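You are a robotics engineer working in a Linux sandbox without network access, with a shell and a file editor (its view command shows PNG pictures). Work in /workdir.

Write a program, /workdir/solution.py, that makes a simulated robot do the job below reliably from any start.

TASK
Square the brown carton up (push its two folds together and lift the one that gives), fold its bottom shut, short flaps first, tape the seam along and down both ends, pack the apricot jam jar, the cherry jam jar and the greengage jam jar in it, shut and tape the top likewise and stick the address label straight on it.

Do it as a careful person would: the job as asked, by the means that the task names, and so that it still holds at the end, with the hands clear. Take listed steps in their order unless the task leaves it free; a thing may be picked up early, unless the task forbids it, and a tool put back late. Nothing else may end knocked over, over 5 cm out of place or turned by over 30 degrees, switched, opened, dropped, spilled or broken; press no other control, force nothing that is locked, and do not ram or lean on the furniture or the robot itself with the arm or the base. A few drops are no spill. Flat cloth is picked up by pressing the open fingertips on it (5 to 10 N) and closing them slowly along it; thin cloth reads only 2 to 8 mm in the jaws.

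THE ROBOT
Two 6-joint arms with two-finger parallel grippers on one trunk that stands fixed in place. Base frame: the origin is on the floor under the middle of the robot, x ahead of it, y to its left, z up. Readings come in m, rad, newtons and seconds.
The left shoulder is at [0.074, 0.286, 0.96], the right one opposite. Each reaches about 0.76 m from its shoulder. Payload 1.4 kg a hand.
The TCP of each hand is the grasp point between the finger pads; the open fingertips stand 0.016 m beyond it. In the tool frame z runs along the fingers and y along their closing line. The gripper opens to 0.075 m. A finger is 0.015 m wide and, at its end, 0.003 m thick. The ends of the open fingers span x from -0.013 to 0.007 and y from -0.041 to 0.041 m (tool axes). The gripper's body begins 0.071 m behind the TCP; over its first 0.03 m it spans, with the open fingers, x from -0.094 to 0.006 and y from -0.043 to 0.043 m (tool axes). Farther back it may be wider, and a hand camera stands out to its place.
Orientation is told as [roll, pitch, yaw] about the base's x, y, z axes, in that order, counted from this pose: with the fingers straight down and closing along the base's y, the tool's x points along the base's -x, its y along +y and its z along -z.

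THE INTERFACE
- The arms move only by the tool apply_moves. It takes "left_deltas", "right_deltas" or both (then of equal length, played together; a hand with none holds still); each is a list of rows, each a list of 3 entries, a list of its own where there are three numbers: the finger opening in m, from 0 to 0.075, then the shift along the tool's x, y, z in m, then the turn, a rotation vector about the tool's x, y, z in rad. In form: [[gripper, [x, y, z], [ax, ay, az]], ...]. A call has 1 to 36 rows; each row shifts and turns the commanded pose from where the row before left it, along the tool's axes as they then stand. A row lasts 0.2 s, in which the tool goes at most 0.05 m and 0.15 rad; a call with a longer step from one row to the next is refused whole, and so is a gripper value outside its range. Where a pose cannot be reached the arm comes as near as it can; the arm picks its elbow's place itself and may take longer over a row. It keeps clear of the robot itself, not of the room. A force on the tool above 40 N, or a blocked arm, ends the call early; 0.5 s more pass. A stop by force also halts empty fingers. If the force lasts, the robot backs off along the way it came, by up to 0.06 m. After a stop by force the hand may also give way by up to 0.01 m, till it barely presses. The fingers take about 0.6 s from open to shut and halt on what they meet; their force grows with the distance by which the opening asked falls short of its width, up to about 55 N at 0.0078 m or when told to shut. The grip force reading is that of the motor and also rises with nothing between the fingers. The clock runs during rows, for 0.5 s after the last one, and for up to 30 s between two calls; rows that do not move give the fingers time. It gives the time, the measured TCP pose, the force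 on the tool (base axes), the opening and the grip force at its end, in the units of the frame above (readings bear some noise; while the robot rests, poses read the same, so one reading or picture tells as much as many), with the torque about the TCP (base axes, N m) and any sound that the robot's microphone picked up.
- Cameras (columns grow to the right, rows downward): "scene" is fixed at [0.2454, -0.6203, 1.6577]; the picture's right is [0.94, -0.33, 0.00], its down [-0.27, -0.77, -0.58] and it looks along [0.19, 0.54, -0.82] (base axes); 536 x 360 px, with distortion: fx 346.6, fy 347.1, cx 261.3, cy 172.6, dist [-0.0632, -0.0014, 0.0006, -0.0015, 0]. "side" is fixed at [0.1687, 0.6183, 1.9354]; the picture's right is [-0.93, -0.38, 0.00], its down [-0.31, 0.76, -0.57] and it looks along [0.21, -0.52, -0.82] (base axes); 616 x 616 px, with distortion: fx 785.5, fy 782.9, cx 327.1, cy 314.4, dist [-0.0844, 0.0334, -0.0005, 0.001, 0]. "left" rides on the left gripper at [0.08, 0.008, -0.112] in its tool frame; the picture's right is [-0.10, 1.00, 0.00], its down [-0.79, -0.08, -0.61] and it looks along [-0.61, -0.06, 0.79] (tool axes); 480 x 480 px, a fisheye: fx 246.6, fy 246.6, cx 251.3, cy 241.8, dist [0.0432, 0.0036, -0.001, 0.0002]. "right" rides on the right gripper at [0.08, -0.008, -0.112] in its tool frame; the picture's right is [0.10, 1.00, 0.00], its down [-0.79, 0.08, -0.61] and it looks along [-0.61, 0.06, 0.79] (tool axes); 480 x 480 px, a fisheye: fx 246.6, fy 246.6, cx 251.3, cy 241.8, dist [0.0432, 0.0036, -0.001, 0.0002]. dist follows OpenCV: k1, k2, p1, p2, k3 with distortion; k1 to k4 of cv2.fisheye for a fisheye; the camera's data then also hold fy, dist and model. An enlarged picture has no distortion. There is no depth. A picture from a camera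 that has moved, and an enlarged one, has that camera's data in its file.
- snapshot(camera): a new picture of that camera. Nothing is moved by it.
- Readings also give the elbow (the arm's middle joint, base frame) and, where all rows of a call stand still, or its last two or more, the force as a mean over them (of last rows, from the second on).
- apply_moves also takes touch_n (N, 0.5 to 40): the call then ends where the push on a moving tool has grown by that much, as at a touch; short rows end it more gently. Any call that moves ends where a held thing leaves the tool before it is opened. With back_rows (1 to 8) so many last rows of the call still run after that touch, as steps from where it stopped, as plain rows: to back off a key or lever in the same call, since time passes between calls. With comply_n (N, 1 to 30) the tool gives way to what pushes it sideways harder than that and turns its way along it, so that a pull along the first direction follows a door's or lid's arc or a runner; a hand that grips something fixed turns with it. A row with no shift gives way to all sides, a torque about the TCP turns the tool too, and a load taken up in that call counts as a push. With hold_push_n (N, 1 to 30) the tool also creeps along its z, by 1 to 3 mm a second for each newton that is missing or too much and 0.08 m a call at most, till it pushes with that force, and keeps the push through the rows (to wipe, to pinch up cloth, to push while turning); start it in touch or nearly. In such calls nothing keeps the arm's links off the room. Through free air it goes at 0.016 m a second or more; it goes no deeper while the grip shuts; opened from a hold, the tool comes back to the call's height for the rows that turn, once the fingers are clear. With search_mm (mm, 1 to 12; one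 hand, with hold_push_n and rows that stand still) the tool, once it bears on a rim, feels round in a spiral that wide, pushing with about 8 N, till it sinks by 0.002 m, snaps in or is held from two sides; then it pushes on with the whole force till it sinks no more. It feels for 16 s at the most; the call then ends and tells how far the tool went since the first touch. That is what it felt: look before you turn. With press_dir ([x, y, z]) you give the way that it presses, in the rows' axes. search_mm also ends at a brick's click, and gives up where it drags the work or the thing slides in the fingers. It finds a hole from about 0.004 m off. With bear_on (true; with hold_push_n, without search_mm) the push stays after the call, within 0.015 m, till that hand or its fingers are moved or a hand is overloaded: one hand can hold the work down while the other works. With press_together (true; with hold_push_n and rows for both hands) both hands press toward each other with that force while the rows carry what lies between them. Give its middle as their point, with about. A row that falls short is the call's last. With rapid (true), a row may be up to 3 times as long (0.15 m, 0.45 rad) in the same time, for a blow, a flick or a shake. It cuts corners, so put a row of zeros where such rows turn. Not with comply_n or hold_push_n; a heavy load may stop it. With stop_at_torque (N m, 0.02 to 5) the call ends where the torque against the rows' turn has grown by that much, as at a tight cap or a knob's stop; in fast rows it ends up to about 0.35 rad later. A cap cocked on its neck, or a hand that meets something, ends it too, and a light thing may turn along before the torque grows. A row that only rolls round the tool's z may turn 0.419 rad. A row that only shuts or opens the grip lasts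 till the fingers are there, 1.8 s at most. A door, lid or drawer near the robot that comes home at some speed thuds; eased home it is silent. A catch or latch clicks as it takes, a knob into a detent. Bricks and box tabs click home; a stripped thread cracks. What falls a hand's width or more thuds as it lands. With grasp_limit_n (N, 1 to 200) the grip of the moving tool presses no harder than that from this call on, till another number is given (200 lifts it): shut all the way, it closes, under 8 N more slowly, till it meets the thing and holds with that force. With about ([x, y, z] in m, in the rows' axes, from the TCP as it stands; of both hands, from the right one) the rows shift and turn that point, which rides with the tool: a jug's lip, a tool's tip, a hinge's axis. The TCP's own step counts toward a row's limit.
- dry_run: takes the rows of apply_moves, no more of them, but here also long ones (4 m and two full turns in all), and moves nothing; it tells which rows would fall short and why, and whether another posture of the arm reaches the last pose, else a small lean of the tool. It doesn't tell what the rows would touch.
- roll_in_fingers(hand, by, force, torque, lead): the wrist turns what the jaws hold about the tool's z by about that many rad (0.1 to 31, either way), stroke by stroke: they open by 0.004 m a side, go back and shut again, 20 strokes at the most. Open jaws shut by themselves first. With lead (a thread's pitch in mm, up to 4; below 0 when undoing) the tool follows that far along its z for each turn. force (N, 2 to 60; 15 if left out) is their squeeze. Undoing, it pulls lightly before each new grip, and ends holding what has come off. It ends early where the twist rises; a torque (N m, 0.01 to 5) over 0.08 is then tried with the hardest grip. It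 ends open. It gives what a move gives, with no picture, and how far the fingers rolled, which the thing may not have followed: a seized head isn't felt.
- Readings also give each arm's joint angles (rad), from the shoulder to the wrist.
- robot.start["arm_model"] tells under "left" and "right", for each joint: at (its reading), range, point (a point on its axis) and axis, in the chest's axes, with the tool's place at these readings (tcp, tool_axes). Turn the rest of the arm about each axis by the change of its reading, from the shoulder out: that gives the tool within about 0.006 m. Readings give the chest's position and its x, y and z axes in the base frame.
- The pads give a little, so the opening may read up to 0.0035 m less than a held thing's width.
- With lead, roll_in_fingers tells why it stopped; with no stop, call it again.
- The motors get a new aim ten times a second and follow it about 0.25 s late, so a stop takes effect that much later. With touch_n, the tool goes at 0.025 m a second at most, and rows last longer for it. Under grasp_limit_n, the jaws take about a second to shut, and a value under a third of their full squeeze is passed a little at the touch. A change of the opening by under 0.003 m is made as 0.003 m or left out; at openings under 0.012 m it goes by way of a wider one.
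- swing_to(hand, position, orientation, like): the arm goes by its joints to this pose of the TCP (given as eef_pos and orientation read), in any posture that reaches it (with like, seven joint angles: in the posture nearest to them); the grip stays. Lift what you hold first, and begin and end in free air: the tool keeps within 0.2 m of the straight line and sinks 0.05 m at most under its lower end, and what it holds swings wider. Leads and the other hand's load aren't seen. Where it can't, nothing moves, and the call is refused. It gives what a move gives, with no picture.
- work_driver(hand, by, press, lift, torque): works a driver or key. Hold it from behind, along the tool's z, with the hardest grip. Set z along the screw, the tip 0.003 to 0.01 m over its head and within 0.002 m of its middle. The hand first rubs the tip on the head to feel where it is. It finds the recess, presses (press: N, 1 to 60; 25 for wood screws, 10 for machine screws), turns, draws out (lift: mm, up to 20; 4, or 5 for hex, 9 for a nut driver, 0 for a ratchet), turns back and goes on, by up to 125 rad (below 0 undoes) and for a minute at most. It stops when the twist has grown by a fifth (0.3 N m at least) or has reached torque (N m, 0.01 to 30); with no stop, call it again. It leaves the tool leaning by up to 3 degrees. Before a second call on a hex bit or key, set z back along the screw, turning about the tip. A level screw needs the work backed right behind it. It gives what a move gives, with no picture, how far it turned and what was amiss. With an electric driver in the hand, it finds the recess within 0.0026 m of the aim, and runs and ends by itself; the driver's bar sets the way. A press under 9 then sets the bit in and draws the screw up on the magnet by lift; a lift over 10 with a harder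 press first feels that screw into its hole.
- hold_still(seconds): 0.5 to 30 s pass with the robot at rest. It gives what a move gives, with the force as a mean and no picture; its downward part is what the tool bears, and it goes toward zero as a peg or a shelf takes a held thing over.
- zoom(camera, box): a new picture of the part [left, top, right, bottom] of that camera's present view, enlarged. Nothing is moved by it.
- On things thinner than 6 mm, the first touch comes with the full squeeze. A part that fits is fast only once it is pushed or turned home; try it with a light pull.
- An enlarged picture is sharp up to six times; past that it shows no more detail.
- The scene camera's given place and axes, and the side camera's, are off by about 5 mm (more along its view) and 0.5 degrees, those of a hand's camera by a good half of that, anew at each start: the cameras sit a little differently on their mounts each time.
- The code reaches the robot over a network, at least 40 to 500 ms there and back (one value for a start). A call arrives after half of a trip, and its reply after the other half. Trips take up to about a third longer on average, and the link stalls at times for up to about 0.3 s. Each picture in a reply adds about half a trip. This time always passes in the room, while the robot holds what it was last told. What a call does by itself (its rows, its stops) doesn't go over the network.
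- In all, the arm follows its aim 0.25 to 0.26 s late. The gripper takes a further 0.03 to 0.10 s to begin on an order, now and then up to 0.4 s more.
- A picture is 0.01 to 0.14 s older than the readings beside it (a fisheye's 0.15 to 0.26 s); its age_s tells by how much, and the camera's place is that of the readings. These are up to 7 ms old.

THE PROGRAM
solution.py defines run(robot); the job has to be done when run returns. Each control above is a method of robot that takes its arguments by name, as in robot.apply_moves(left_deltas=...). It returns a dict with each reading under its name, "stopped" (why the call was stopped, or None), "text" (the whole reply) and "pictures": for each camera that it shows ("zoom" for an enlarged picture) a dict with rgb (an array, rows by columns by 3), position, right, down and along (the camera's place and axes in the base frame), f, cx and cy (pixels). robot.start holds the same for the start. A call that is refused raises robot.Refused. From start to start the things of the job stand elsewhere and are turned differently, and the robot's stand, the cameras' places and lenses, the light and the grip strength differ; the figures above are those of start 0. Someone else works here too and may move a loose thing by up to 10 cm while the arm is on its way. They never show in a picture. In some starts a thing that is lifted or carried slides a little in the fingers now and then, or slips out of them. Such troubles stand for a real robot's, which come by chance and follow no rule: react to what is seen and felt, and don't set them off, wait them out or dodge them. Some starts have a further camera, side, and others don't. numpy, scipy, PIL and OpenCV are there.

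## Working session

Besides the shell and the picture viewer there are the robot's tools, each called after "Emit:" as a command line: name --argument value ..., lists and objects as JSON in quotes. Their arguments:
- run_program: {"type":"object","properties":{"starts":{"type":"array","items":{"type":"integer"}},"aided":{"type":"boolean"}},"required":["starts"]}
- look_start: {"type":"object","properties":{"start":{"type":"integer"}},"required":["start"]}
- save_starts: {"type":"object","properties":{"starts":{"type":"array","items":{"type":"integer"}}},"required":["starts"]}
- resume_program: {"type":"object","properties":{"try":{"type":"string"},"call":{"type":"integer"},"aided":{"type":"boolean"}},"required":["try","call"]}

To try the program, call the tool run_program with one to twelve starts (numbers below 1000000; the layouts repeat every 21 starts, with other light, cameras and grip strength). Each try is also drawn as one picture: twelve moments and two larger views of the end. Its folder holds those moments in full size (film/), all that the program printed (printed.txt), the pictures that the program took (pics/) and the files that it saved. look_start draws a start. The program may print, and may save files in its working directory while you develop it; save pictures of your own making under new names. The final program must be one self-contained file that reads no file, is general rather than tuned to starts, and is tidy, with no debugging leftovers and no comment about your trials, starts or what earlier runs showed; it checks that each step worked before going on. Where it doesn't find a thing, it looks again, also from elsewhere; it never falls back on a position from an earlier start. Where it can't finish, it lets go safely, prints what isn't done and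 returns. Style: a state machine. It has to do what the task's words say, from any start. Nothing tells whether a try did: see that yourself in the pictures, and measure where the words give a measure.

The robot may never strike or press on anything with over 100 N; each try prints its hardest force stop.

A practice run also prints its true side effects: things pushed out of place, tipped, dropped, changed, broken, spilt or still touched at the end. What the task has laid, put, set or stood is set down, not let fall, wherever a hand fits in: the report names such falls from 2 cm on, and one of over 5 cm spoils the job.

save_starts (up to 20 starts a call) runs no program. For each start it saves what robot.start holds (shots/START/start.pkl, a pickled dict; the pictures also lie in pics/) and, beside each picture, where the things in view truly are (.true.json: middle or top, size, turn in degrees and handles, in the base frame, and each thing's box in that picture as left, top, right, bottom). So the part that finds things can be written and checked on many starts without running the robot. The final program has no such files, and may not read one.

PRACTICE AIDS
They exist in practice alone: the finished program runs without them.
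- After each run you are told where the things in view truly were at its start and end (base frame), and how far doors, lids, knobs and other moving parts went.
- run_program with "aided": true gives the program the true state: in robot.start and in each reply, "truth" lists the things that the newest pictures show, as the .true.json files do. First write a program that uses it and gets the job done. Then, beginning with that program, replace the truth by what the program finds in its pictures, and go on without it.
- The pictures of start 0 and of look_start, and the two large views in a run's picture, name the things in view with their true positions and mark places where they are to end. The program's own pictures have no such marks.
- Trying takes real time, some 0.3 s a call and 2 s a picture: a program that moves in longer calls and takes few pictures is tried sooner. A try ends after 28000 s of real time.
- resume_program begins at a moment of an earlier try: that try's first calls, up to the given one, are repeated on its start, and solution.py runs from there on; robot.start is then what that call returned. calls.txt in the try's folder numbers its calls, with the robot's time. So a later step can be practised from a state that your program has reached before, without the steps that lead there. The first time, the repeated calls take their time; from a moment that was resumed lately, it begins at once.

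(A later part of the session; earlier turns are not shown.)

```bash
cd /workdir; cat dev/job1.py dev/job2.py
```

```text
JAR_NAMES = 'apricot', 'cherry', 'greengage'
TASKS = ('square the carton up', 'fold the bottom shut', 'tape the bottom', *(f'pack the {name} jam jar' for name in JAR_NAMES),
         'fold the top shut', 'tape the top', 'stick the label on straight')
JAR_TOP, LABEL_HEIGHT = .812, .815
JAR_LOAD, GUN_LOAD = (1.5, TIP), (4., vec(.09, -.02, 0))
CARD_WIDTHS, JAR_WIDTHS, GUN_WIDTHS = (.001, .0055), (.04, .058), (.017, .027)
ROLLER, HOOK_TIP = vec(.1965, .0333, -.004), vec(-.003, .033, .016)
SLANT, HELD_AT = .1, .235


def holds(arm, widths):
    if MOCK: return True  #D
    return widths[0] < arm.width < widths[1]


def hook(flat, s, d, z, tilt=None, force=NONE):
    """The right hand with the tip of its lower finger at the flat carton; left to itself it lies as low as it can."""
    if tilt is None:
        tilt = hook_tilt(flat)
    return Aim(flat.at(s, d, z), flat.Q @ rz(SLANT) @ ry(-tilt) @ rz(math.pi / 2) @ DOWN, .06, force, HOOK_TIP)


def hook_tilt(flat):
    return first_in_reach(np.arange(.95, .6, -.05), lambda tilt: [('right', hook(flat, .275, .146, -.005, tilt))])


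def pin(flat, z, force=NONE):
    """The left hand, shut, over the flat carton's far flap."""
    return Aim(flat.at(.125, -.105, z), rz(-.6) @ ry(-.8) @ rz(1.25) @ DOWN, 0, force, TIP)


def hanging(place, yaw, tilt):
    """The right hand with the carton hanging from it, and the carton's axes: along, up its flaps, across."""
    Q = rz(yaw) @ ry(math.pi / 2 - tilt)
    aim = Aim(place, Q @ rz(SLANT) @ ry(-math.pi / 2) @ rz(math.pi / 2) @ DOWN, 0, point=TIP)
    return aim, Q @ -Y, Q @ -X, Q @ Z


def raised(aim, z):
    """The right hand that much higher, and as far back and leaning as its reach asks for."""
    out = (aim.p - BASE['right']) * [1, 1, 0]
    return leaning('right', aim.but(Z * z - unit(out) * max(0, norm(out) - .57) * z * 7), -Y)


def straddle(box, opening, h, down=0.):
    """The left hand at the near end, a finger on each long flap."""
    return Aim(box.at(-.078, 0, h), frame(rotv(-box.w * .4) @ -Z, x=-box.e), opening, -Z * down, TIP + X * .008)


def steady(box, t, h, down=0.):
    """The left hand round the left upper edge of the shut carton."""
    R = frame(rotv(-box.e * .6) @ -Z, x=-box.e)
    return leaning('left', Aim(box.at(-.015, t, h), R, .05, -Z * down, pad(.05, -1)), -box.w, .4)


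def pinching(label, slant, tilt, grip=0, back=0.):
    """The left hand at the near end of a label, slanting across it and tilted about its short side."""
    Q = rz(label.yaw)
    R = Q @ ry(tilt) @ rz(slant) @ frame(X, y=-Z)
    return Aim(label.centre + Q @ vec(-.042, -.015 * slant, 0) - R[:, 2] * back, R, grip, point=TIP)


class Job(Seer):
    """The state machine: each state is a method that gives the name of the next one."""
    def __init__(self, robot):
        super().__init__(robot)
        self.attempts, self.undone = {}, list(TASKS)
        self.end, self.packed = 'bottom', 0
        self.flat = self.box = self.spot = self.gun = self.jars = self.label = None
        self.taken_at = self.held = self.slant = None
        self.aside, self.trim, self.hold_at = 0., NONE, .068

    def attempt(self, what, most):
        """Counts the attempts at a step, from 0, and gives up after the last."""
        count = self.attempts[what] = self.attempts.get(what, -1) + 1
        if count >= most:
            raise Trouble('could not ' + what)
        return count

    def done(self, task):
        self.undone = [other for other in self.undone if other != task]

    def survey(self):
        """Finds the things of the job, and picks a spot for the carton that is on the table and clear of them."""
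        pictures = self.calibrate()
        left, right = ([picture for picture in pictures if picture['camera'] != other][:4] for other in ('right', 'left'))
        self.park(*HANDS)
        self.flat = self.search(FLAT, Flat((.48, .03), rad(8)), 'right', pictures[:len(self.fixed) + 4], .14)
        self.gun = self.search(GUN, Pose(vec(.64, -.24, TABLE), -math.pi / 2), 'right', right)
        self.jars = self.search(JARS, Pose(vec(.44, -.33, JAR_TOP), 0), 'right', right, .21)
        self.label = self.search(LABEL, Pose(vec(.42, .33, LABEL_HEIGHT), 0), 'left', left, .15)
        jars, gun = np.mean([jar.centre for jar in self.jars], 0), self.gun.centre
        y = np.clip(gun[1] + .215 - (gun[0] - .6) * .4, np.clip(jars[1] + .275, -.01, .04), .055)
        x = np.clip(min(self.label.centre[0] + .04, jars[0] - .01), .45, .48)
        self.spot = Box((x, y), WORK_YAW, SEAM_ON_FLAPS)
        print('spot', self.spot.centre)  #D
        return 'pry'

    def pry(self):
        """Slides a finger under the upper bottom flap of the flat carton, against the other hand, and pinches it."""
        attempt = self.attempt('open the flat carton', 7)
        firm, s, higher = ((1, .26, 0), (1.2, .25, .003), (1, .265, -.002), (.8, .255, .005))[attempt % 4]
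        flat = self.flat = self.close_in(
            FLAT, self.flat, ('right', 'left'),
            lambda flat: dict(left=pin(flat, .13).but(by_joints=True), right=hook(flat, .265, .13, .15).but(by_joints=True)),
            lambda flat: dict(left=pin(flat, .04), right=hook(flat, .265, .1, .03)))
        push, low = unit(-flat.n - flat.e * .48), hook_tilt(flat)
        self.move(left=pin(flat, .008, -Z * 2), right=hook(flat, .265, .1, .006, force=-Z * 2), speed=.05)
        self.show('down')  #D
        level = self.right.at(HOOK_TIP)[2] - TABLE - .005 + higher
        self.move(left=pin(flat, .008, -Z * 6 - push), speed=.07,
                  right=[hook(flat, .27, .11, level + .022), hook(flat, .275, .146, level + .016), hook(flat, .275, .144, level)])
        self.settle('right', within=.0015)
        for place, tilt, force, speed in (((s, .11, level - .002), low, 0, .05), ((s, .11, level - .002), low, firm, .05),
                                          ((s, .11, level + .012), low + .05, 2.2 * firm, .025),
                                          ((s - .002, .102, level + .07), 1.02, 2.4 * firm, .05), ((.248, .079, level + .06), 1.02, 3.2, .05)):
            stopped = self.move(right=hook(flat, *place, tilt, push * force + Z * (force > 1.5) * .5), speed=speed)
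            self.show('in', 'right'); self.depth()  #D
            if stopped:
                break
        else:
            self.move(right=self.right.aim.but(point=TIP, grip=0, shift=self.right.R[:, 1] * .03), rest=3)
            self.depth(); self.angles(); self.show('shut')  #D
            if holds(self.right, CARD_WIDTHS):
                return 'square'
        self.move(right=[hook(flat, .26, .09, .025), hook(flat, .26, .14, .025), hook(flat, .26, .14, .1)], left=pin(flat, .06), speed=.08)
        return 'pry'

    def square(self):
        """Lifts the carton by its flap and pushes the free fold toward the held one, well past square."""
        place = vec(.42, self.spot.centre[1] + .04, 1.097)

        def door(angle, force, gap=.007):
            hold, e, d, w = hanging(place, .35, tilt)
            a = rad(angle)
            along, out = -math.cos(a) * e - math.sin(a) * w, math.cos(a) * w - math.sin(a) * e
            touch = place - e * (HELD_AT - .15) - d * .06 + w * .008 + along * .12 + out * gap
            lean = np.interp(angle, [0, 70], [.3, 1.1])
            return dict(left=Aim(touch, frame(-d - lean * out, x=along), 0, -out * force, TIP),
                        right=hold.but(point=hold.R.T @ (touch - hold.tcp), force=out * force * .9))

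        for tilt in np.arange(.45, .8, .05):
            if all(margin(hand, aim.tcp, aim.R) > .05 for step in ((0, 0, .04), (60, 0), (130, 0)) for hand, aim in door(*step).items()):
                break
        print('tilt', tilt, [round(margin(hand, aim.tcp, aim.R), 2) for angle in (0, 60, 130) for hand, aim in door(angle, 0).items()])  #D
        held, start = self.right.aim.but(force=NONE, p=self.right.at(TIP)), door(0, 0, .04)
        self.move(left=self.left.aim.but(vec(-.02, .05, .12), force=NONE), right=held.but(vec(-.01, .02, .05)), speed=.12)
        aside = leaning('left', start['left'].but(Z * .05), -Y, .3)
        self.move(left=leaning('left', aside.but(Y * .1), -Y).but(by_joints=True), speed=.25)
        self.move(right=[hanging(vec(.42, min(held.p[1] + .02, place[1]), 1.02), .25, .9)[0], hanging(place, .35, tilt)[0]], speed=.15)
        self.angles('hang')  #D
        if holds(self.right, CARD_WIDTHS):
            self.move(left=[aside, start['left']], right=start['right'], speed=.15)
            self.in_step(*(door(*step) for step in ((2, 1), (20, 3.5), (40, 3.5), (60, 3), (80, 2.5), (100, 2), (116, 2), (134, 2))), speed=.1, rest=12)
            self.angles('door')  #D
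            self.in_step(door(100, 0), door(70, 0, .03), speed=.12)
            self.move(left=self.left.aim.but(vec(0, .12, .03), force=NONE), speed=.2)
            self.angles('sprung')  #D
        self.park('left')
        return 'stand' if holds(self.right, CARD_WIDTHS) else 'regain_flat'

    def regain_flat(self):
        """Finds the carton where it has fallen flat again."""
        self.park(*HANDS)
        self.flat = self.search(FLAT, Flat(self.spot.centre, rad(15)), 'right', self.look(*HANDS, *self.fixed), .16)
        return 'pry'

    def in_step(self, *steps, **how):
        """Moves both hands through these pairs of aims."""
        return self.move(**{hand: [aims[hand] for aims in steps] for hand in HANDS}, **how)

    def stand(self):
        """Sets the carton down on its top flaps, on one edge first, and eases it over onto the other."""
        box, opening = self.spot.but(centre=self.spot.centre + X * .02), .035
        yaw = box.yaw + math.pi / 2

        def grip_at(tilt):
            aside, height = -.074 - .206 * math.sin(tilt) + .148 * math.cos(tilt), .206 * math.cos(tilt) + .148 * math.sin(tilt)
            return box.centre + box.way(HELD_AT - .255, aside, height)

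        tilt = first_in_reach(np.arange(.2, .52, .03), lambda t: [('right', hanging(grip_at(t) + Z * .01, yaw, t)[0])], .04)
        down = hanging(grip_at(tilt) + Z * .003, yaw, tilt)[0]
        self.move(right=[hanging(down.p + Z * .032, yaw, tilt + .1)[0], down], speed=.13)
        self.show('down', 'right'); self.angles(f'tilt {tilt:.2f}')  #D
        finger = pad(opening, np.sign(down.R[:, 1] @ box.w))
        way = [Aim(grip_at(tilt * (1 - k)) + box.way(0, .008, .012) * k, hanging(NONE, yaw, tilt + .35 * k)[0].R, opening, point=finger)
               for k in (.3, .65, 1)]
        self.move(right=down.but(grip=.012), rest=1)
        self.move(right=way, speed=.1)
        self.angles('eased')  #D
        clear = way[-1].but(R=rotv(box.e * .12) @ way[-1].R)
        self.move(right=[clear.but(box.way(0, .005, .055)), clear.but(box.way(0, -.06, .095))], speed=.12)
        try:
            self.box = self.search(BOX, self.spot.but(skew=.15), 'right', self.peer(self.spot, *HANDS), skew=.3)
        except Trouble:
            return 'regain_flat'
        self.done('square the carton up')
        self.park('left')
        return 'crease'

    def crease(self):
        """The right hand pinches a short flap that still stands and bends it in, so that it takes a set;
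        by it, the hand also draws the carton to its spot."""
        box, spot = self.box, self.spot.but(seam=self.box.seam)
        standing = [number for number in (0, 1) if box.angles[number] < 16]
        if not standing:
            return 'fold_short'
        self.attempt('crease the short flaps of the ' + self.end, 6)
        number, angles = standing[0], list(box.angles)
        squared = box.but(skew=0)
        if norm(box.centre - spot.centre) < .015 and abs(box.yaw - spot.yaw) < .08:
            spot = squared

        def nip(at, angle, grip=0, back=0., weight=0.):
            hinge, up, _ = at.flap(SIDES[number], angle)
            R = frame(at.across * math.sin(lean) - up * math.cos(lean), x=-at.across)
            return Aim(hinge + at.across * (lean * .06 - .022) + up * .055 - R[:, 2] * back, R, grip, -Z * weight, TIP)

        for lean in np.arange(.4, .9, .05):
            if all(margin('right', aim.tcp, aim.R) > .06 for aim in (nip(box, angles[number], back=.05), nip(squared, 51), nip(spot, 30, back=.05))):
                break
        print('lean', lean)  #D
        ready = nip(box, angles[number], .045, .05)
        self.move(right=[leaning('right', ready.but(box.way(0, -.02, .025)), box.e).but(by_joints=True), ready], speed=.22)
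        self.settle('right')
        self.move(right=nip(box, angles[number], .045), speed=.08)
        self.move(right=nip(box, angles[number]), rest=3)
        self.show('shut', 'right'); self.angles()  #D
        if holds(self.right, CARD_WIDTHS):
            self.move(right=[nip(box, 8, weight=3), nip(box.but(skew=box.skew / 2), 28, weight=3), nip(squared, 51, weight=3)], speed=.08, rest=4)
            self.show('52', 'right'); self.angles()  #D
            if spot is not squared:
                self.move(right=[nip(squared, 44), nip(spot, 44, weight=-.5)], speed=.06)
                self.settle('right')
            box, angles[number] = spot, 24 * holds(self.right, CARD_WIDTHS)
            self.move(right=nip(box, 30), speed=.1)
            self.show('30', 'right'); self.angles()  #D
        self.move(right=self.right.aim.but(grip=.03), rest=1)
        clear = self.right.aim.but(self.right.aim.R[:, 2] * -.04)
        self.move(right=[clear, leaning('right', clear.but(box.way(0, -.02, .025)), box.e)], speed=.12)
        self.refind(box.but(angles=angles), skew=.12)
        return 'crease'

    def refind(self, box, **options):
        """Finds the carton anew with the right hand's camera and the fixed ones."""
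        self.box = self.close_in(BOX, box, ('right', *self.fixed), lambda box: dict(right=peering('right', box)), **options)

    def fold_short(self):
        """Each hand pushes one short flap in; the right one's open fingers end up holding both."""
        self.attempt('fold the short flaps of the ' + self.end, 5)
        box, shift = self.box, NONE

        def near(angle, force=0., gap=.002):
            hinge, up, out = box.flap(NEAR, angle)
            R = frame(rotv(-box.w * np.interp(angle, [30, 90], [.7, 1.1])) @ -Z, x=-box.w)
            return Aim(hinge - box.across * .036 + up * .05 + out * gap, R, 0, -out * force, TIP)

        def far(angle, force=0., gap=.002):
            hinge, up, out = box.flap(FAR, angle)
            place = hinge - box.w * .003 + up * self.hold_at + out * gap + shift
            return leaning('right', Aim(place, frame(-Z, x=-box.w), .075, -out * force, pad(.075, -1) + X * .005), box.e, .3)

        a, b = box.angles[:2]
        left, right = near(a, gap=.016), far(b, gap=.016)
        self.move(left=[leaning('left', left.but(box.way(-.04, .01, .06)), -box.w).but(by_joints=True), left],
                  right=[leaning('right', right.but(box.way(0, -.01, .05)), box.e).but(by_joints=True), right], speed=.22)
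        self.settle(*HANDS)
        self.move(left=[near(a, .4), near(a + 8, 1.6)], right=[far(b, .4), far(b + 8, 1.6)], speed=.06)
< truncated lines 271-289 >
...- up * math.cos(lean), x=-up)
            return Aim(hinge - self.box.e * .077 + up * .044 - R[:, 2] * back, R, grip, -Z * weight, TIP)

        leans = np.arange(1.3, .9, -.05)
        return at(angle, first_in_reach(leans, lambda lean: [('left', at(0, lean, .055)), ('left', at(73, lean, 0)), ('left', at(44, lean, .05))], .06), back)

    def face_long(self, side, plays):
        """Brings the left hand before a long flap and looks at the carton."""
        self.move(left=self.corner(side, 0, .045, .055), speed=.15, rest=1)
        self.box = self.find(BOX, self.box.but(skew=0), 'left', *self.fixed, plays=plays)

    def pinch_long(self, side):
        """Pinches the long flap and turns it half way in; tells whether it has it."""
        angle = self.box.angles[SIDES.index(side)]
        self.move(left=self.corner(side, angle, .045, .045), speed=.15)
        self.settle('left')
        self.move(left=self.corner(side, angle, .045), speed=.08)
        self.move(left=self.corner(side, angle), rest=3)
        self.show('shut', 'left'); self.angles()  #D
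        if holds(self.left, CARD_WIDTHS):
            self.move(left=[self.corner(side, max(turn, angle), weight=4) for turn in (5, 20, 36)], speed=.08)
            self.show('36', 'left'); self.angles()  #D
            if holds(self.left, CARD_WIDTHS):
                return True
            self.move(left=self.corner(side, 10), speed=.08)
        self.move(left=self.left.aim.but(grip=.03), rest=1)
        self.move(left=self.corner(side, 5, .03, .055), speed=.1)
        return False

    def pressing(self, t, h, force=0.):
        """The right hand, open, over the middle of the carton."""
        return leaning('right', Aim(self.box.at(.01, t, h), frame(-Z, x=-self.box.w), .075, -Z * force, TIP + X * .008), self.box.e, .3)

    def fold_left(self):
        """The left hand turns the left long flap in over the short ones; the right hand leaves those and comes down on it."""
        self.face_long(LEFT, (51, 51, 21, 21))
        near, far = self.box.angles[:2]
        if min(near, far) < 62 or not self.pinch_long(LEFT):
            self.hold_at = np.clip(self.hold_at + .003 * (near < 85) - .004 * (far < 85), .058, .073)
            self.move(right=[self.right.aim.but(force=NONE).but(Z * .03), self.pressing(-.02, .09)], speed=.1,
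                      left=self.left.aim.but(self.box.way(-.02, .03, .05)))
            self.refind(self.box.but(angles=(48, 48, *self.box.angles[2:])), skew=.1)
            return 'crease'
        self.move(right=[self.pressing(-.012, .02), self.pressing(-.02, .06)], speed=.12)
        self.move(left=[self.corner(LEFT, angle, weight=4) for angle in (54, 72)], speed=.08)
        self.show('72', 'left'); self.angles()  #D
        self.move(right=[self.pressing(.012, .05), self.pressing(.03, .018, 2), self.pressing(.03, .018, 7)],
                  left=self.corner(LEFT, 72, weight=1), speed=.08)
        self.move(left=self.corner(LEFT, 72, .012), rest=1)
        self.move(left=self.corner(LEFT, 72, .012, .05), speed=.1)
        self.move(left=self.corner(LEFT, 30, .03, .07).but(Z * .02), right=self.pressing(.03, 0, 9), speed=.1)
        self.show('flat', 'right'); self.angles()  #D
        self.box = self.box.but(angles=(90, 90, 90, self.box.angles[3]))
        return 'fold_right'

    def fold_right(self):
        """The left hand turns the right long flap in until it takes a set; then both hands let go."""
        self.attempt('fold the long flaps of the ' + self.end, 4)
        self.face_long(RIGHT, (0, 0, 0, 21))
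        if not self.pinch_long(RIGHT):
            return 'fold_right'
        self.move(left=[self.corner(RIGHT, angle, weight=4) for angle in (54, 72)], speed=.08, rest=15)
        self.show('72', 'left'); self.angles()  #D
        self.move(left=[self.corner(RIGHT, 56, weight=2), self.corner(RIGHT, 42)], speed=.1)
        self.move(left=self.corner(RIGHT, 42, .016), rest=1)
        self.move(left=self.corner(RIGHT, 42, .016, .05), right=[self.pressing(.03, .02, 3), self.pressing(.03, .045), self.pressing(.01, .1)], speed=.1)
        self.move(left=self.left.aim.but(self.box.way(0, .03, .07)), right=peering('right', self.box))
        self.angles('let go')  #D
        self.box = self.box.but(angles=(88, 88, 50, 40))
        return 'fetch_gun'

    def take(self, grip, widths, load):
        """The right hand takes a thing of that width and lifts it; tells whether it has it."""
        self.move(right=grip.but(grip.R[:, 2] * -.04), speed=.1)
        self.move(right=grip, speed=.07)
        self.settle('right', tries=1, within=.004)
        self.move(right=grip.but(grip=0), rest=5)
        self.show('shut', 'right')  #D
        if holds(self.right, widths):
            self.taken_at, self.right.load = self.taken_at or grip.but(grip=0), load
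        else:
            self.move(right=grip, rest=2)
        self.move(right=[raised(grip.but(grip=None), z) for z in (.04, .11, .19)], speed=.13)
        return self.carries(widths)

    def carries(self, widths):
        if not holds(self.right, widths):
            self.right.load = None
        return self.right.load is not None

    def put_back(self):
        """Sets what the right hand carries down where it was first taken from."""
        grip, self.taken_at = self.taken_at, None
        self.move(right=[raised(grip, .19).but(by_joints=True), raised(grip, .11), raised(grip, .03)], speed=.2)
        self.move(right=grip.but(Z * .004), speed=.05)
        self.right.load = None
        self.move(right=grip, speed=.05)
        self.show('laid', 'right')  #D
        opening = min(self.right.width + .028, .075)
        self.move(right=grip.but(grip=opening), rest=2)
        self.move(right=[aim.but(grip=opening) for aim in (grip.but(grip.R[:, 2] * -.04), raised(grip, .11))], speed=.12)

    def fetch_gun(self):
        """Picks the tape gun up by its handle."""
        self.attempt('pick up the tape gun for the ' + self.end, 4)

        def handle(gun):
            aim = Aim(vec(*gun.centre[:2], TABLE + .025), frame(-Z, x=rz(gun.yaw) @ X), .06)
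            return leaning('right', aim, aim.R[:, 0], .2)

        self.gun = self.close_in(GUN, self.gun, ('right',),
                                 lambda gun: dict(right=[raised(handle(gun), .19).but(by_joints=True), raised(handle(gun), .09)]))
        return 'aim_gun' if self.take(handle(self.gun), GUN_WIDTHS, GUN_LOAD) else 'fetch_gun'

    def roller(self, box, s, h, lean, force=NONE):
        """The right hand with the gun's roller over the seam's line and its handle leaning that many degrees ahead."""
        R = rz(box.yaw + math.pi / 2) @ rx(-rad(lean)) @ np.column_stack([-Z, Y, X])
        return Aim(box.at(s, self.aside, h), R, 0, force, ROLLER)

    def aim_gun(self):
        """Brings the gun to the far end and sees from the near one how far its roller is off the seam's line."""
        self.attempt('tape the ' + self.end, 5)
        self.aside, self.trim = 0., NONE

        def ready(box):
            return dict(left=[straddle(box, .075, .1).but(box.way(-.03, .01, 0), by_joints=True), straddle(box, .075, .075)],
                        right=[self.roller(box, .15, .08, -10).but(-box.w * .04, by_joints=True), self.roller(box, .14, .06, -10)])

        box = self.box = self.close_in(BOX, self.box.but(skew=0), ('left',), ready, plays=(0, 0, 45, 45))
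        for h in .06, .085:
            self.move(right=self.roller(box, .14, h, -10))
            score, offset = locate_tape(self.picture('left'), self.right.at(ROLLER) + Z * .01, box.w, Z, .04)
            print('roller %.2f %.3f' % (score, offset), self.roller_error())  #D
            if score > .2:
                self.aside = -offset
                break
        return 'shut_flaps' if self.carries(GUN_WIDTHS) else 'fetch_gun'

    def shut_flaps(self):
        """The left hand presses both long flaps down, meeting them both at once, while the gun goes down behind the far end."""
        box = self.box
        left, right = (rad(min(angle, 80)) for angle in box.angles[2:])
        middle = box.w * np.clip(.038 * math.sin(right - left) / math.sin(right + left), -.012, .012)
        self.move(left=straddle(box, .075, .065).but(middle), right=[self.roller(box, .14, h, -10) for h in (0, -.065)], speed=.15)
        self.settle(*HANDS)
        self.move(left=[straddle(box, .075, h, down).but(middle) for h, down in ((.034, 1), (.025, 6), (.014, 14), (0, 20))], speed=.05)
        self.held = straddle(box, .054, 0, 20).but(middle / 2)
        self.move(left=self.held, rest=2)
        self.show('hold', 'left'); self.angles()  #D
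        self.box = box.but(angles=SHUT)
        return 'tape_far_end'

    def rolled_to(self):
        """Where the roller is, in the carton's axes."""
        return self.box.Q.T @ (self.right.at(ROLLER) - self.box.at(0, 0))

    def roll(self, s, h, lean, push, down):
        """Takes the roller there, pushing it toward the near end and down; tells whether it got near."""
        box = self.box
        aim = self.roller(box, s, h, lean, -box.e * push - Z * down)
        stopped = self.move(right=aim.but(self.trim), left=self.held.but(force=self.held.force + box.e * push * .7), speed=.05)
        miss = self.right.at(ROLLER) - aim.p
        free = [box.w] + [box.e] * (down > 6) + [Z] * (push < 0)
        self.trim = np.clip(sum(way * ((self.trim - .6 * miss) @ way) for way in free), -.02, .02)
        print(f'roll {s:.3f} {h:.3f} {lean} {push} {down} at', np.round(self.rolled_to() * 1e3), 'true', self.true_roller(), 'F', np.round(box.Q.T @ self.right.force), self.heard[7:])  #D
        return not stopped and norm(miss) < .036

    def lay(self, back, *steps):
        """Rolls through these steps. Until the tape is heard to come off the roll, it goes back and tries a little to either side.
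        Tells whether it was heard."""
        line = self.aside
        for number, shift in enumerate((0, .009, -.009, .018, -.018, 0)):
            self.aside, sounds = line + shift, ''
            for step in [back] * 2 * (number > 0) + list(steps):
                if not self.roll(*step):
                    return False
                sounds += self.heard
            if sounds.endswith('rip'):
                return True
        return False

    def tape_far_end(self):
        """Runs the gun up the far end and over its edge."""
        self.roll(.121, -.068, -10, 1, 0)
        if not self.lay((.121, -.066, -10, 1, 0), (.117, -.058, -10, 6, 0), (.117, -.04, -10, 7, 0), (.117, -.016, -10, 6, 0)):
            return 'back_off'
        wall = self.rolled_to()[0]
        for h in np.arange(-.006, .04, .006):
            self.roll(.117, h, -5, 3.2, 0)
            if self.rolled_to()[0] < wall - .011:
                self.roll(.102, h, 0, 2, 2)
                return 'tape_seam' if self.roll(.095, .012, 0, 0, 9) else 'back_off'
        return 'back_off'

    def tape_seam(self):
        """Runs the gun along the seam; half way, the left hand makes room and holds the carton from the side."""
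        box = self.box
        if not (self.lay((.09, .012, 0, 0, 2), (.078, .012, 0, 1.2, 9), (.055, .012, 0, 1.2, 9))
                and self.lay((.06, .012, 0, 0, 2), (.027, .012, 0, 1.2, 9))):
            return 'back_off'
        lifted = self.held.but(box.way(-.03, 0, .03), force=NONE)
        self.move(left=[self.held.but(force=-Z * 3), lifted, lifted.but(box.way(0, .07, .01), R=rotv(-box.e * .5) @ lifted.R),
                        steady(box, .07, .035), steady(box, .055, .015)], speed=.15)
        self.held = steady(box, .055, 0, 14)
        self.move(left=[steady(box, .055, 0, 3), self.held], speed=.06)
        self.show('steady', 'left'); self.angles()  #D
        if not (self.lay((.03, .012, 0, 0, 2), (-.015, .012, 16, 1.2, 9)) and self.lay((-.012, .012, 16, 0, 2), (-.05, .012, 36, 1.2, 9))
                and self.lay((-.05, .012, 36, 0, 2), (-.072, .012, 54, 1.2, 9), (-.09, .012, 54, 1.2, 7))):
            return 'back_off'
        self.done(f'fold the {self.end} shut')
        return 'tape_near_end'

    def tape_near_end(self):
        """Runs the gun over the near edge and down that end, and tips it until its blade cuts."""
        level = self.rolled_to()[2]
        for s in np.arange(-.102, -.15, -.007):
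            self.roll(s, level + .004, 54, 2, 3)
            if self.rolled_to()[2] < level - .012:
                break
        else:
            return 'back_off'
        self.roll(-.119, level - .03, 54, -2, 1.2)
        self.lay((-.121, level - .03, 54, -1, 1.2), (-.117, level - .034, 54, -5, 1.2), (-.117, level - .052, 54, -6, 1.2))
        self.roll(-.117, level - .066, 54, -6, 1.2)
        for lean in 42, 32, 22:
            self.roll(-.117, level - .066, lean, -2, 0)
            if 'snap' in self.heard:
                break
        box = self.box
        self.move(right=[self.roller(box, -.135, -.05, 28), self.roller(box, -.14, .04, 15), self.roller(box, -.1, .06, 0).but(-box.w * .05)],
                  left=[steady(box, .055, 0, 8), steady(box, .06, .02), steady(box, .09, .05).but(box.e * -.03)], speed=.12)
        print('left the carton', self.heard)  #D
        return 'check_tape'

    def back_off(self):
        """Takes both hands off the carton when the gun has left its track."""
        box, (s, _, h) = self.box, self.rolled_to()
        clear = self.right.aim.but(force=NONE, point=ROLLER).but(p=box.at(s + .02 * np.sign(s) * (h < 0), self.aside, h + .01))
        self.move(right=[clear, clear.but(Z * (.075 - h))], speed=.08)
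        self.move(left=[self.held.but(force=-Z * 3), self.held.but(Z * .06, force=NONE)], speed=.08)
        self.move(left=self.left.aim.but(box.way(-.02, .03, .02)), right=self.roller(box, .15, .085, -10))
        self.box = box.but(angles=(88, 88, 52, 52))
        return 'aim_gun'

    def check_tape(self):
        """Looks whether the tape has come along the seam to the near edge and down that end."""
        def apart(box):
            return dict(left=facing('left', box.at(-.1, 0, .14), box.centre, .6), right=self.roller(box, .16, .07, 0).but(-box.w * .08, by_joints=True))

        box = self.box = self.close_in(BOX, self.box, ('left',), apart)
        picture = self.picture('left')
        strips = (box.at(-.075, 0, .002), box.w, box.e, .05), (box.at(-LONG - .002, 0, -.028), box.w, Z, .016)
        print('tape', [np.round(locate_tape(picture, *strip), 3).tolist() for strip in strips])  #D
        if not self.carries(GUN_WIDTHS):
            return 'fetch_gun'
        if min(locate_tape(picture, *strip)[0] for strip in strips) < .08:
            return 'aim_gun'
        self.done('tape the ' + self.end)
        return 'return_gun'

    def return_gun(self):
        """Lays the gun down where it was."""
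        self.put_back()
        self.gun = self.find(GUN, self.gun, 'right')
        return 'tip_over' if self.end == 'bottom' else 'fetch_label'
```

```bash
cd /workdir; sed -n 66,92p dev/job2.py; cat dev/shapes.py
```

```text
        self.move(left=[leaning('left', left.but(box.way(-.04, .01, .06)), -box.w).but(by_joints=True), left],
                  right=[leaning('right', right.but(box.way(0, -.01, .05)), box.e).but(by_joints=True), right], speed=.22)
        self.settle(*HANDS)
        self.move(left=[near(a, .4), near(a + 8, 1.6)], right=[far(b, .4), far(b + 8, 1.6)], speed=.06)
        self.show('touch'); self.angles()  #D
        box = box.but(skew=0)
        for one, other in (55, 50), (75, 56), (94, 64), (96, 80):
            self.move(left=near(max(one, a + 10), 2.8), right=far(max(other, b + 8), 2.8), speed=.07)
            self.show(f'{one}'); self.angles()  #D
        shift = -box.e * np.clip(self.right.miss() @ box.e, -.01, .01)
        self.move(right=far(96, 3), speed=.07)
        self.show('in'); self.angles()  #D
        away = self.left.aim.but(force=NONE)
        self.move(left=[away.but(box.way(-.015, 0, .015)), away.but(box.way(-.06, 0, .06))], right=self.right.aim.but(force=-Z * 5.5), speed=.1)
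        self.show('held'); self.angles()  #D
        self.box = box.but(angles=(95, 95, *box.angles[2:]))
        return 'fold_left'

    def corner(self, side, angle, grip=0, back=0., weight=0.):
        """The left hand at the near corner of a long flap that stands at that angle."""
        def at(angle, lean, back):
            hinge, up, _ = self.box.flap(side, angle)
            R = frame(self.box.e * math.sin(lean) - up * math.cos(lean), x=-up)
            return Aim(hinge - self.box.e * .077 + up * .044 - R[:, 2] * back, R, grip, -Z * weight, TIP)

        leans = np.arange(1.3, .9, -.05)
        return at(angle, first_in_reach(leans, lambda lean: [('left', at(0, lean, .055)), ('left', at(73, lean, 0)), ('left', at(44, lean, .05))], .06), back)


TABLE = .74
LONG, WIDE, FLAP = .107, .077, .076
SEAM_ON_FLAPS, SEAM_ON_BOTTOM = .174, .1
SIDES = NEAR, FAR, LEFT, RIGHT = (-1, 0), (1, 0), (0, 1), (0, -1)
UPRIGHT, SHUT = (0, 0, 0, 0), (90, 90, 90, 90)
WORK_YAW = rad(-30)
Pose, Jar = namedtuple('Pose', 'centre yaw'), namedtuple('Jar', 'centre hue')


class Flat:
    """The flat carton: s runs from its left fold to its right one, d from its middle toward the robot."""
    def __init__(self, centre, yaw):
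        self.centre, self.yaw = vec(centre[0], centre[1], TABLE), yaw
        self.Q = rz(yaw)
        self.e, self.n = -self.Q[:, 1], -self.Q[:, 0]

    def at(self, s, d, z=0.):
        return self.centre + self.e * (s - .18) + self.n * d + Z * z


class Box:
    """The standing carton: s runs along the seam away from the robot, t to the left of it, h up from the seam."""
    def __init__(self, centre, yaw, seam, skew=0., angles=UPRIGHT):
        self.centre, self.yaw, self.seam, self.skew = vec(centre[0], centre[1], TABLE), yaw, seam, skew
        self.angles = tuple(angles)
        self.Q = rz(yaw)
        self.e, self.w = self.Q[:, 0], self.Q[:, 1]
        self.across = self.e * skew + self.w * math.sqrt(1 - skew * skew)
        self.pose = vec(centre[0], centre[1], yaw, skew)

    def but(self, **changes):
        return Box(**{**dict(centre=self.centre, yaw=self.yaw, seam=self.seam, skew=self.skew, angles=self.angles), **changes})

    def at(self, s, t, h=0.):
        return self.centre + self.e * s + self.w * t + Z * (self.seam + h)

    def way(self, s, t, h):
        return self.Q @ vec(s, t, h)

    def flap(self, side, angle):
        """The flap on that side, folded in by that many degrees: its hinge, the way up it, and its outward normal."""
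        (s, t), a = side, rad(angle)
        outward = np.cross(self.across, Z) * s + self.w * t
        hinge = self.at(s * LONG, 0, -.006 if s else -.002) + self.across * t * WIDE
        return hinge, Z * math.cos(a) - outward * math.sin(a), outward * math.cos(a) + Z * math.sin(a)


def pad(opening, side):
    """The end of one finger's pad, in the tool's axes."""
    return vec(-.003, side * opening / 2, .016)


def first_in_reach(options, aims_of, least=.08):
    """The first option whose aims keep the joints off their ends, else the one that comes nearest to that."""
    best = None
    for option in options:
        room = min(margin(hand, aim.tcp, aim.R) for hand, aim in aims_of(option))
        if room >= least:
            return option
        if best is None or room > best[0]:
            best = room, option
    return best[1]


def leaning(hand, aim, axis, least=0.):
    """The aim with the tool turned about that axis, by the least angle that brings it well into reach."""
    aims = [aim.but(R=rotv(axis * angle) @ aim.R) for angle in np.arange(least, least + 1, .025)]
    return first_in_reach(aims, lambda option: [(hand, option)])


def facing(hand, place, target, lean):
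    """The open hand at that place, its camera behind it, leaning toward the target."""
    way = unit((target - place) * [1, 1, 0])
    return leaning(hand, Aim(place, frame(-Z, x=-way), .075), np.cross(way, Z), lean).but(by_joints=True)
```

```bash
cd /workdir; cat dev/job3.py dev/job0.py
```

```text
    def on_its_end(self, box):
        """Finds the carton, and tells whether it stands on its end rather than like that box."""
        pictures, tipped = self.peer(self.spot, *HANDS), Box(self.spot.at(.02, 0), self.spot.yaw, 2 * LONG)
        on_end = TIPPED.locate(pictures, tipped, .07)[0] > BOX.locate(pictures, box, .07)[0]
        self.box = self.search(*((TIPPED, tipped) if on_end else (BOX, box)), 'right', pictures)
        return on_end

    def tip_over(self):
        """Takes the carton's near corners between both hands' pads and stands it on its far end."""
        if self.attempt('tip the carton on its end', 3) == 0:
            self.box = self.search(BOX, self.box.but(angles=SHUT), 'right', self.peer(self.box, *HANDS))
        box, goal = self.box, self.spot

        def clasp(at, s, z, lean, force, gap=0.):
            aims = {}
            for hand, side in ('left', 1), ('right', -1):
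                R = frame(rotv(-at.e * side * .92) @ -Z, x=-at.e)
                aim = Aim(at.centre + at.way(s, side * (WIDE + gap), z), R, .075, -at.w * side * force, pad(.075, -np.sign(R[2, 1])))
                aims[hand] = leaning(hand, aim, -at.w, lean)
            return aims

        self.move(**{hand: aim.but(by_joints=True) for hand, aim in clasp(box, -.08, .22, .5, 0, .035).items()}, speed=.25)
        self.in_step(clasp(box, -.075, .14, .5, 0, .018))
        self.settle(*HANDS)
        self.in_step(clasp(box, -.075, .14, .5, 1, -.002), clasp(box, -.075, .14, .5, 7, -.002), speed=.05)
        self.show('squeezed')  #D
        for at, s, z, lean in (box, -.05, .19, .4), (goal, -.02, .225, .25), (goal, 0, .245, .1), (goal, .035, .215, .05), (goal, .075, .175, 0):
            self.in_step(clasp(at, s, z, lean, 7, -.002), speed=.07)
            self.show(f'z {z}'); self.angles()  #D
        self.in_step(clasp(goal, .075, .175, 0, 0), clasp(goal, .075, .18, 0, 0, .02), clasp(goal, .04, .26, .3, 0, .04),
                     clasp(goal, 0, .3, .5, 0, .05), speed=.08)
        return 'turn_over' if self.on_its_end(box) else 'tip_over'

    def turn_over(self):
        """Takes the carton, which stands on its end, by a long flap and sets it down on its bottom."""
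        self.attempt('set the carton on its bottom', 4)
        box, goal = self.box, self.spot

        def pinch(at, s, z, lean, grip=0):
            return Aim(at.centre + at.way(s, -WIDE, z), frame(rotv(-at.w * lean) @ -Z, x=-at.e), grip, point=TIP)

        def hold(s, z):
            return leaning('left', pinch(goal, s, z, 0), -goal.w, .1)

        def flap(grip):
            return first_in_reach([pinch(box, -.055, .125, lean, grip) for lean in (1.45, 1.38, 1.3, 1.22)], lambda aim: [('left', aim)], .06)

        self.park('right')
        self.move(left=[pinch(box, -.135, .25, .9, .045).but(by_joints=True), pinch(box, -.11, .14, 1.3, .045)], speed=.22)
        self.settle('left')
        self.move(left=flap(.045), speed=.08)
        self.move(left=flap(0), rest=3)
        self.show('shut', 'left'); self.angles()  #D
        if holds(self.left, CARD_WIDTHS):
            self.move(left=[pinch(box, -.055, .17, 1.3), pinch(goal, -.04, .205, .8), hold(-.03, .205), hold(-.025, .17)], speed=.1)
            self.show('edge', 'left'); self.angles()  #D
            self.move(left=hold(-.025, .17), rest=2, options=dict(grasp_limit_n=4))
            for s, z in (0, .157), (.02, .136):
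                self.move(left=hold(s, z).but(force=-Z * 2), speed=.06)
                self.show(f'z {z}', 'left'); self.angles()  #D
            down = self.left.aim.but(force=NONE, grip=.025)
            self.move(left=down, rest=1, options=dict(grasp_limit_n=200))
            self.move(left=[leaning('left', down.but(goal.way(-.03 * k, 0, .07 * k)), -goal.w) for k in (1, 1.8)], speed=.12)
        else:
            self.move(left=flap(.045), rest=1)
            self.move(left=[pinch(box, -.11, .14, 1.3, .045), pinch(box, -.135, .25, .9, .045)], speed=.12)
        if self.on_its_end(Box(goal.centre, goal.yaw, SEAM_ON_BOTTOM)):
            return 'turn_over'
        self.end = 'top'
        self.park('left')
        return 'pack'

    def pack(self):
        """Sets the next jar into the carton; the hand's wide side goes toward the carton's middle."""
        task = f'pack the {JAR_NAMES[self.packed]} jam jar'
        self.attempt(task, 4)
        s, turn, tilt = ((.067, 0, .5), (.003, 0, .02), (-.064, math.pi, .3))[self.packed]

        def holding(place, yaw):
            return Aim(place, rz(yaw) @ rx(math.pi) @ ry(tilt), .075, point=TIP)

        def grip_at(jar):
            grips = [holding(jar.centre - Z * .018, yaw) for yaw in (*np.arange(1.6, 3.2, .1), *np.arange(1.5, .6, -.1))]
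            return first_in_reach(grips, lambda aim: [('right', aim), ('right', aim.but(Z * .05))], .15)

        def inside(box, s, z, grip=0):
            aim = leaning('right', holding(box.centre + box.way(s, 0, z), box.yaw + turn).but(grip=grip), box.e)
            return aim.but(box.w * (aim.R[:, 2] @ box.w) * np.clip(.174 - z, 0, .1) * .7)

        jar = self.jars[self.packed] = self.close_in(
            JAR, self.jars[self.packed], ('right',),
            lambda jar: dict(right=raised(grip_at(jar), .17).but(by_joints=True)),
            lambda jar: dict(right=grip_at(jar).but(Z * .05)))
        if not self.take(grip_at(jar), JAR_WIDTHS, JAR_LOAD):
            return 'pack'
        box = self.box = self.close_in(BOX, self.box, ('right',), lambda box: dict(right=inside(box, s * .5, .245).but(by_joints=True)))
        if not self.carries(JAR_WIDTHS):
            return 'pack'
        self.move(right=[inside(box, s * .5, .19), inside(box, s * .7, .14), inside(box, s, .1), inside(box, s, .075)], speed=.08)
        self.show('in', 'right'); self.angles()  #D
        self.move(right=inside(box, s, .052), speed=.04)
        self.right.load = self.taken_at = None
        self.move(right=inside(box, s, .05), speed=.04)
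        self.show('down', 'right'); self.jar_log()  #D
        self.move(right=inside(box, s, .052, .064), rest=2)
        self.move(right=[inside(box, s * share, z, .064) for share, z in ((1, .085), (.7, .14), (.5, .21))], speed=.1)
        self.jar_log()  #D
        if JAR.locate(self.look('right'), Jar(box.centre + box.way(s, 0, JAR_TOP - TABLE - .004), jar.hue), .04)[0] > .2:
            self.done(task)
        self.packed += 1
        if self.packed < len(self.jars):
            return 'pack'
        self.refind(box)
        return 'crease'

    def fetch_label(self):
        """Pinches the label where it stands out over the feeder and lifts it off."""
        self.attempt('pick up the label', 4)
        self.park('right')
        goal = Pose(self.box.at(0, .028, .006), self.box.yaw)

        def poses(option):
            return [('left', aim) for aim in (pinching(self.label, *option), pinching(self.label, *option, back=.04), pinching(goal, option[0], .55))]

        slant, tilt = first_in_reach([(slant, tilt) for tilt in (.55, .7, .85, 1.) for slant in (-.3, -.5, -.7, .3)], poses, .12)
        print('slant', slant, tilt)  #D
        label = self.label = self.close_in(
            LABEL, self.label, ('left',),
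            lambda label: dict(left=pinching(label, slant, tilt + .1, .075, .01).but(Z * .1, by_joints=True)),
            lambda label: dict(left=[pinching(label, slant, tilt, .04, .04).but(Z * z) for z in (.03, 0)]))
        self.move(left=pinching(label, slant, tilt, .04, .035), speed=.1)
        self.move(left=pinching(label, slant, tilt, .04), speed=.06)
        self.move(left=pinching(label, slant, tilt), rest=4)
        self.show('shut', 'left')  #D
        self.move(left=[pinching(label, slant, tilt, back=.015).but(Z * .02), pinching(label, slant, tilt).but(vec(-.01, 0, .14))], speed=.1)
        self.slant = slant
        return 'fetch_label' if LABEL.locate(self.look('left'), label, CLOSE)[0] > LABEL.sure else 'stick'

    def stick(self):
        """Lays the label on the carton from its free end; the right hand pins it and then dabs it down."""
        self.refind(self.box.but(angles=SHUT))
        box = self.box

        def laying(s, h, tilt, grip=0, back=0.):
            return pinching(Pose(box.at(s, .028, h), box.yaw), self.slant, tilt, grip, back)

        def dab(s, h, down=0, t=0.):
            return leaning('right', Aim(box.at(s, .028 + t, h), frame(-Z, x=-box.w), 0, -Z * down, TIP), box.e, .55)

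        self.move(left=laying(.04, .105, .15).but(by_joints=True), right=dab(.06, .15, t=-.16).but(by_joints=True), speed=.18)
        self.settle('left')
        self.label_log()  #D
        self.move(left=[laying(.03, .05, .2), laying(.015, .025, .4), laying(0, .01, .55)], right=dab(.04, .15, t=-.08), speed=.1)
        self.settle('left')
        self.show('laid', 'left'); self.label_log()  #D
        self.move(right=[dab(.035, .06), dab(.035, .02)], speed=.12)
        self.settle('right')
        self.move(right=[dab(.035, 0, 2), dab(.035, 0, 8)], speed=.05)
        self.show('pinned')  #D
        self.move(left=laying(0, .014, .55, .014), rest=2)
        self.move(left=[laying(-.03, .014, .55, .014), laying(-.04, .02, .55, .014, .05)], speed=.06)
        self.move(left=laying(-.04, .1, .55, .014, .05).but(box.w * .05), speed=.15)
        self.park('left')
        for s in .05, .018, .002, -.014, -.03, -.046:
            self.move(right=[self.right.aim.but(Z * .018, force=NONE), dab(s, .018), dab(s, 0, 2), dab(s, 0, 8)], speed=.08)
        self.move(right=[dab(s, .03), dab(0, .1, t=-.08)], speed=.15)
        self.refind(box)
        score, label = LABEL.locate(self.look('right'), Pose(self.box.at(0, .028, .002), self.box.yaw), CLOSE)
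        self.label_log()  #D
        if score > .45 and abs(label.yaw - self.box.yaw) < rad(8):
            self.done('stick the label on straight')
        self.park(*HANDS)
        return None

    def let_go(self):
        """Puts down what the hands hold and takes them out of the way."""
        if self.right.load is not None:
            self.move(right=raised(self.right.aim.but(force=NONE), .04), speed=.1)
            self.put_back()
        for hand, arm in self.arms.items():
            free = arm.aim.but(force=NONE, grip=min(arm.width + .015, .075))
            back = leaning(hand, free.but(free.R[:, 2] * -.04), -Y)
            self.move(speed=.1, **{hand: [free, back, leaning(hand, back.but(Z * np.clip(1. - back.p[2], 0, .1)), -Y)]})
        self.park(*HANDS)


def run(robot):
    job, state = Job(robot), 'survey'
    try:
        while state:
            state = getattr(job, state)()
    except (Trouble, robot.Refused) as trouble:
        print('Stopped:', trouble)
        job.let_go()
    if job.undone:
        print('Not done, or not seen to be done:', '; '.join(job.undone))


Kind = namedtuple('Kind', 'name locate sure least')
FLAT = Kind('the flat carton', locate_flat, .29, .18)
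BOX = Kind('the carton', locate_box, .27, .19)
TIPPED = Kind('the carton on its end', locate_tipped, .24, .16)
GUN = Kind('the tape gun', locate_gun, .55, .38)
JARS = Kind('the three jars', locate_jars, .4, .36)
JAR = Kind('the next jar', locate_jar, .4, .36)
LABEL = Kind('the label', locate_label, .6, .28)
CLOSE, WIDELY = .025, .12
LOOKOUTS = np.array([[.39, -.9, 2.47, .6, 1.69, -1.41], [-.58, -.35, 2.02, 1.14, .83, -1.63], [-.27, .9, .97, 1.25, .65, -.37],
                     [-.07, .2, 2.4, -.45, .77, 1.29], [.22, -.26, 2.15, .55, 1.36, .4]])


def peering(hand, box):
    """A pose from which that hand's camera has the whole carton in view."""
    if hand == 'left':
        return facing(hand, box.at(-.15, .12, .12), box.centre, .6)
    return facing(hand, box.at(.02, -.12, .125), box.at(.02, 0), .6)


class Seer(Body):
    """The arms together with the cameras."""
    def __init__(self, robot):
        super().__init__(robot)
        self.fixed = [camera for camera in robot.start['pictures'] if camera not in HANDS]
        self.mounts = {camera: np.zeros(6) for camera in (*self.fixed, *HANDS)}

    def park(self, *hands):
        aims = {hand: Aim(vec(.24, .46 if hand == 'left' else -.46, 1.02), DOWN, by_joints=True) for hand in hands}
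        self.move(speed=.3, **aims)
        for hand in hands:
            if self.arms[hand].astray:
                self.swing(hand, aims[hand])

    def picture(self, camera):
        picture = self.call('snapshot', camera=camera)['pictures'][camera]
        picture = {**picture, 'camera': camera, 'q': self.arms[camera].q if camera in HANDS else None,
                   'axes': np.column_stack([picture['right'], picture['down'], picture['along']])}
        picture = corrected(picture, np.zeros(6), self.mounts[camera])
        return with_edges(unblocked(picture, [(arm.p, arm.R, arm.width) for arm in self.arms.values()]))

    def look(self, *cameras):
        return [self.picture(camera) for camera in cameras]

    def calibrate(self):
        """Looks at the table from several postures, to learn how the hands and cameras truly lie; gives the pictures."""
        self.park(*HANDS)
        pictures = self.look(*self.fixed)
        for postures in LOOKOUTS, (LOOKOUTS[:0:-1] + LOOKOUTS[-2::-1]) / 2:
            for posture in postures:
                self.move(speed=.3, rest=1, **{hand: Aim(*fk(hand, posture)[:2], .075, by_joints=True) for hand in HANDS})
                pictures += self.look(*HANDS)
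            zeros, mounts, agreeing = calibration(pictures)
            print('calibration', {k: np.round(zeros[k] * 1e3).tolist() for k in HANDS}, agreeing)  #D
            if min(agreeing[hand] for hand in HANDS) >= 200:
                break
        self.mounts = mounts
        for hand in HANDS:
            self.arms[hand].set_zeros(zeros[hand])
        return [corrected(picture, np.zeros(6), mounts[picture['camera']]) for picture in pictures]

    def find(self, kind, guess, *cameras, **options):
        """Finds a thing where it should be, with these cameras, the first of them a hand's; if it does not show clearly there, searches."""
        pictures = self.look(*cameras)
        score, thing = kind.locate(pictures, guess, CLOSE, **options)
        if score >= kind.sure:
            return thing
        pictures += self.look(*(camera for camera in self.fixed if camera not in cameras))
        return self.search(kind, guess, cameras[0], pictures, **options)

    def search(self, kind, guess, hand, pictures, reach=WIDELY, **options):
        """Looks for a thing all round the guess: in these pictures, then with that hand from other places."""
        for aside in None, 0, .1:
            if aside is not None:
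                pictures = self.overlook(hand, guess.centre, aside)
            score, thing = max((kind.locate(pictures, guess, within, **options) for within in (CLOSE, reach)), key=lambda fit: fit[0])
            if score >= kind.least:
                return thing
        raise Trouble('cannot find ' + kind.name)

    def overlook(self, hand, place, aside):
        """Lifts a hand to look at that place from its own side, and brings it back; gives its picture and the fixed cameras'."""
        back, home = self.arms[hand].aim, unit((BASE[hand] - place) * [1, 1, 0])
        lifted = leaning(hand, back.but(Z * .05), -Y)
        post = vec(place[0], place[1], TABLE + .31) + home * .14 + Y * aside * np.sign(BASE[hand][1])
        self.move(speed=.2, **{hand: [lifted, facing(hand, post, place, .1).but(grip=back.grip, by_joints=True)]})
        pictures = self.look(hand, *self.fixed)
        self.move(speed=.2, **{hand: [lifted.but(by_joints=True), back]})
        return pictures

    def close_in(self, kind, thing, cameras, *stages, **options):
        """Comes up to a thing and looks after each stage, which gives the hands' ways; begins anew if the thing has been moved."""
        for _ in range(5):
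            for stage in stages:
                ways = stage(thing)
                self.move(speed=.25 if stage is stages[0] else .16, **ways)
                if stage is stages[-1]:
                    self.settle(*ways)
                expected, thing = thing, self.find(kind, thing, *cameras, **options)
                if norm((thing.centre - expected.centre)[:2]) > .02:
                    break
            else:
                return thing
        raise Trouble(kind.name + ' does not stay in place')

    def peer(self, box, *hands):
        """Pictures of the carton from these hands, at a distance, and from the fixed cameras."""
        self.move(speed=.3, **{hand: peering(hand, box) for hand in hands})
        return self.look(*hands, *self.fixed)
```

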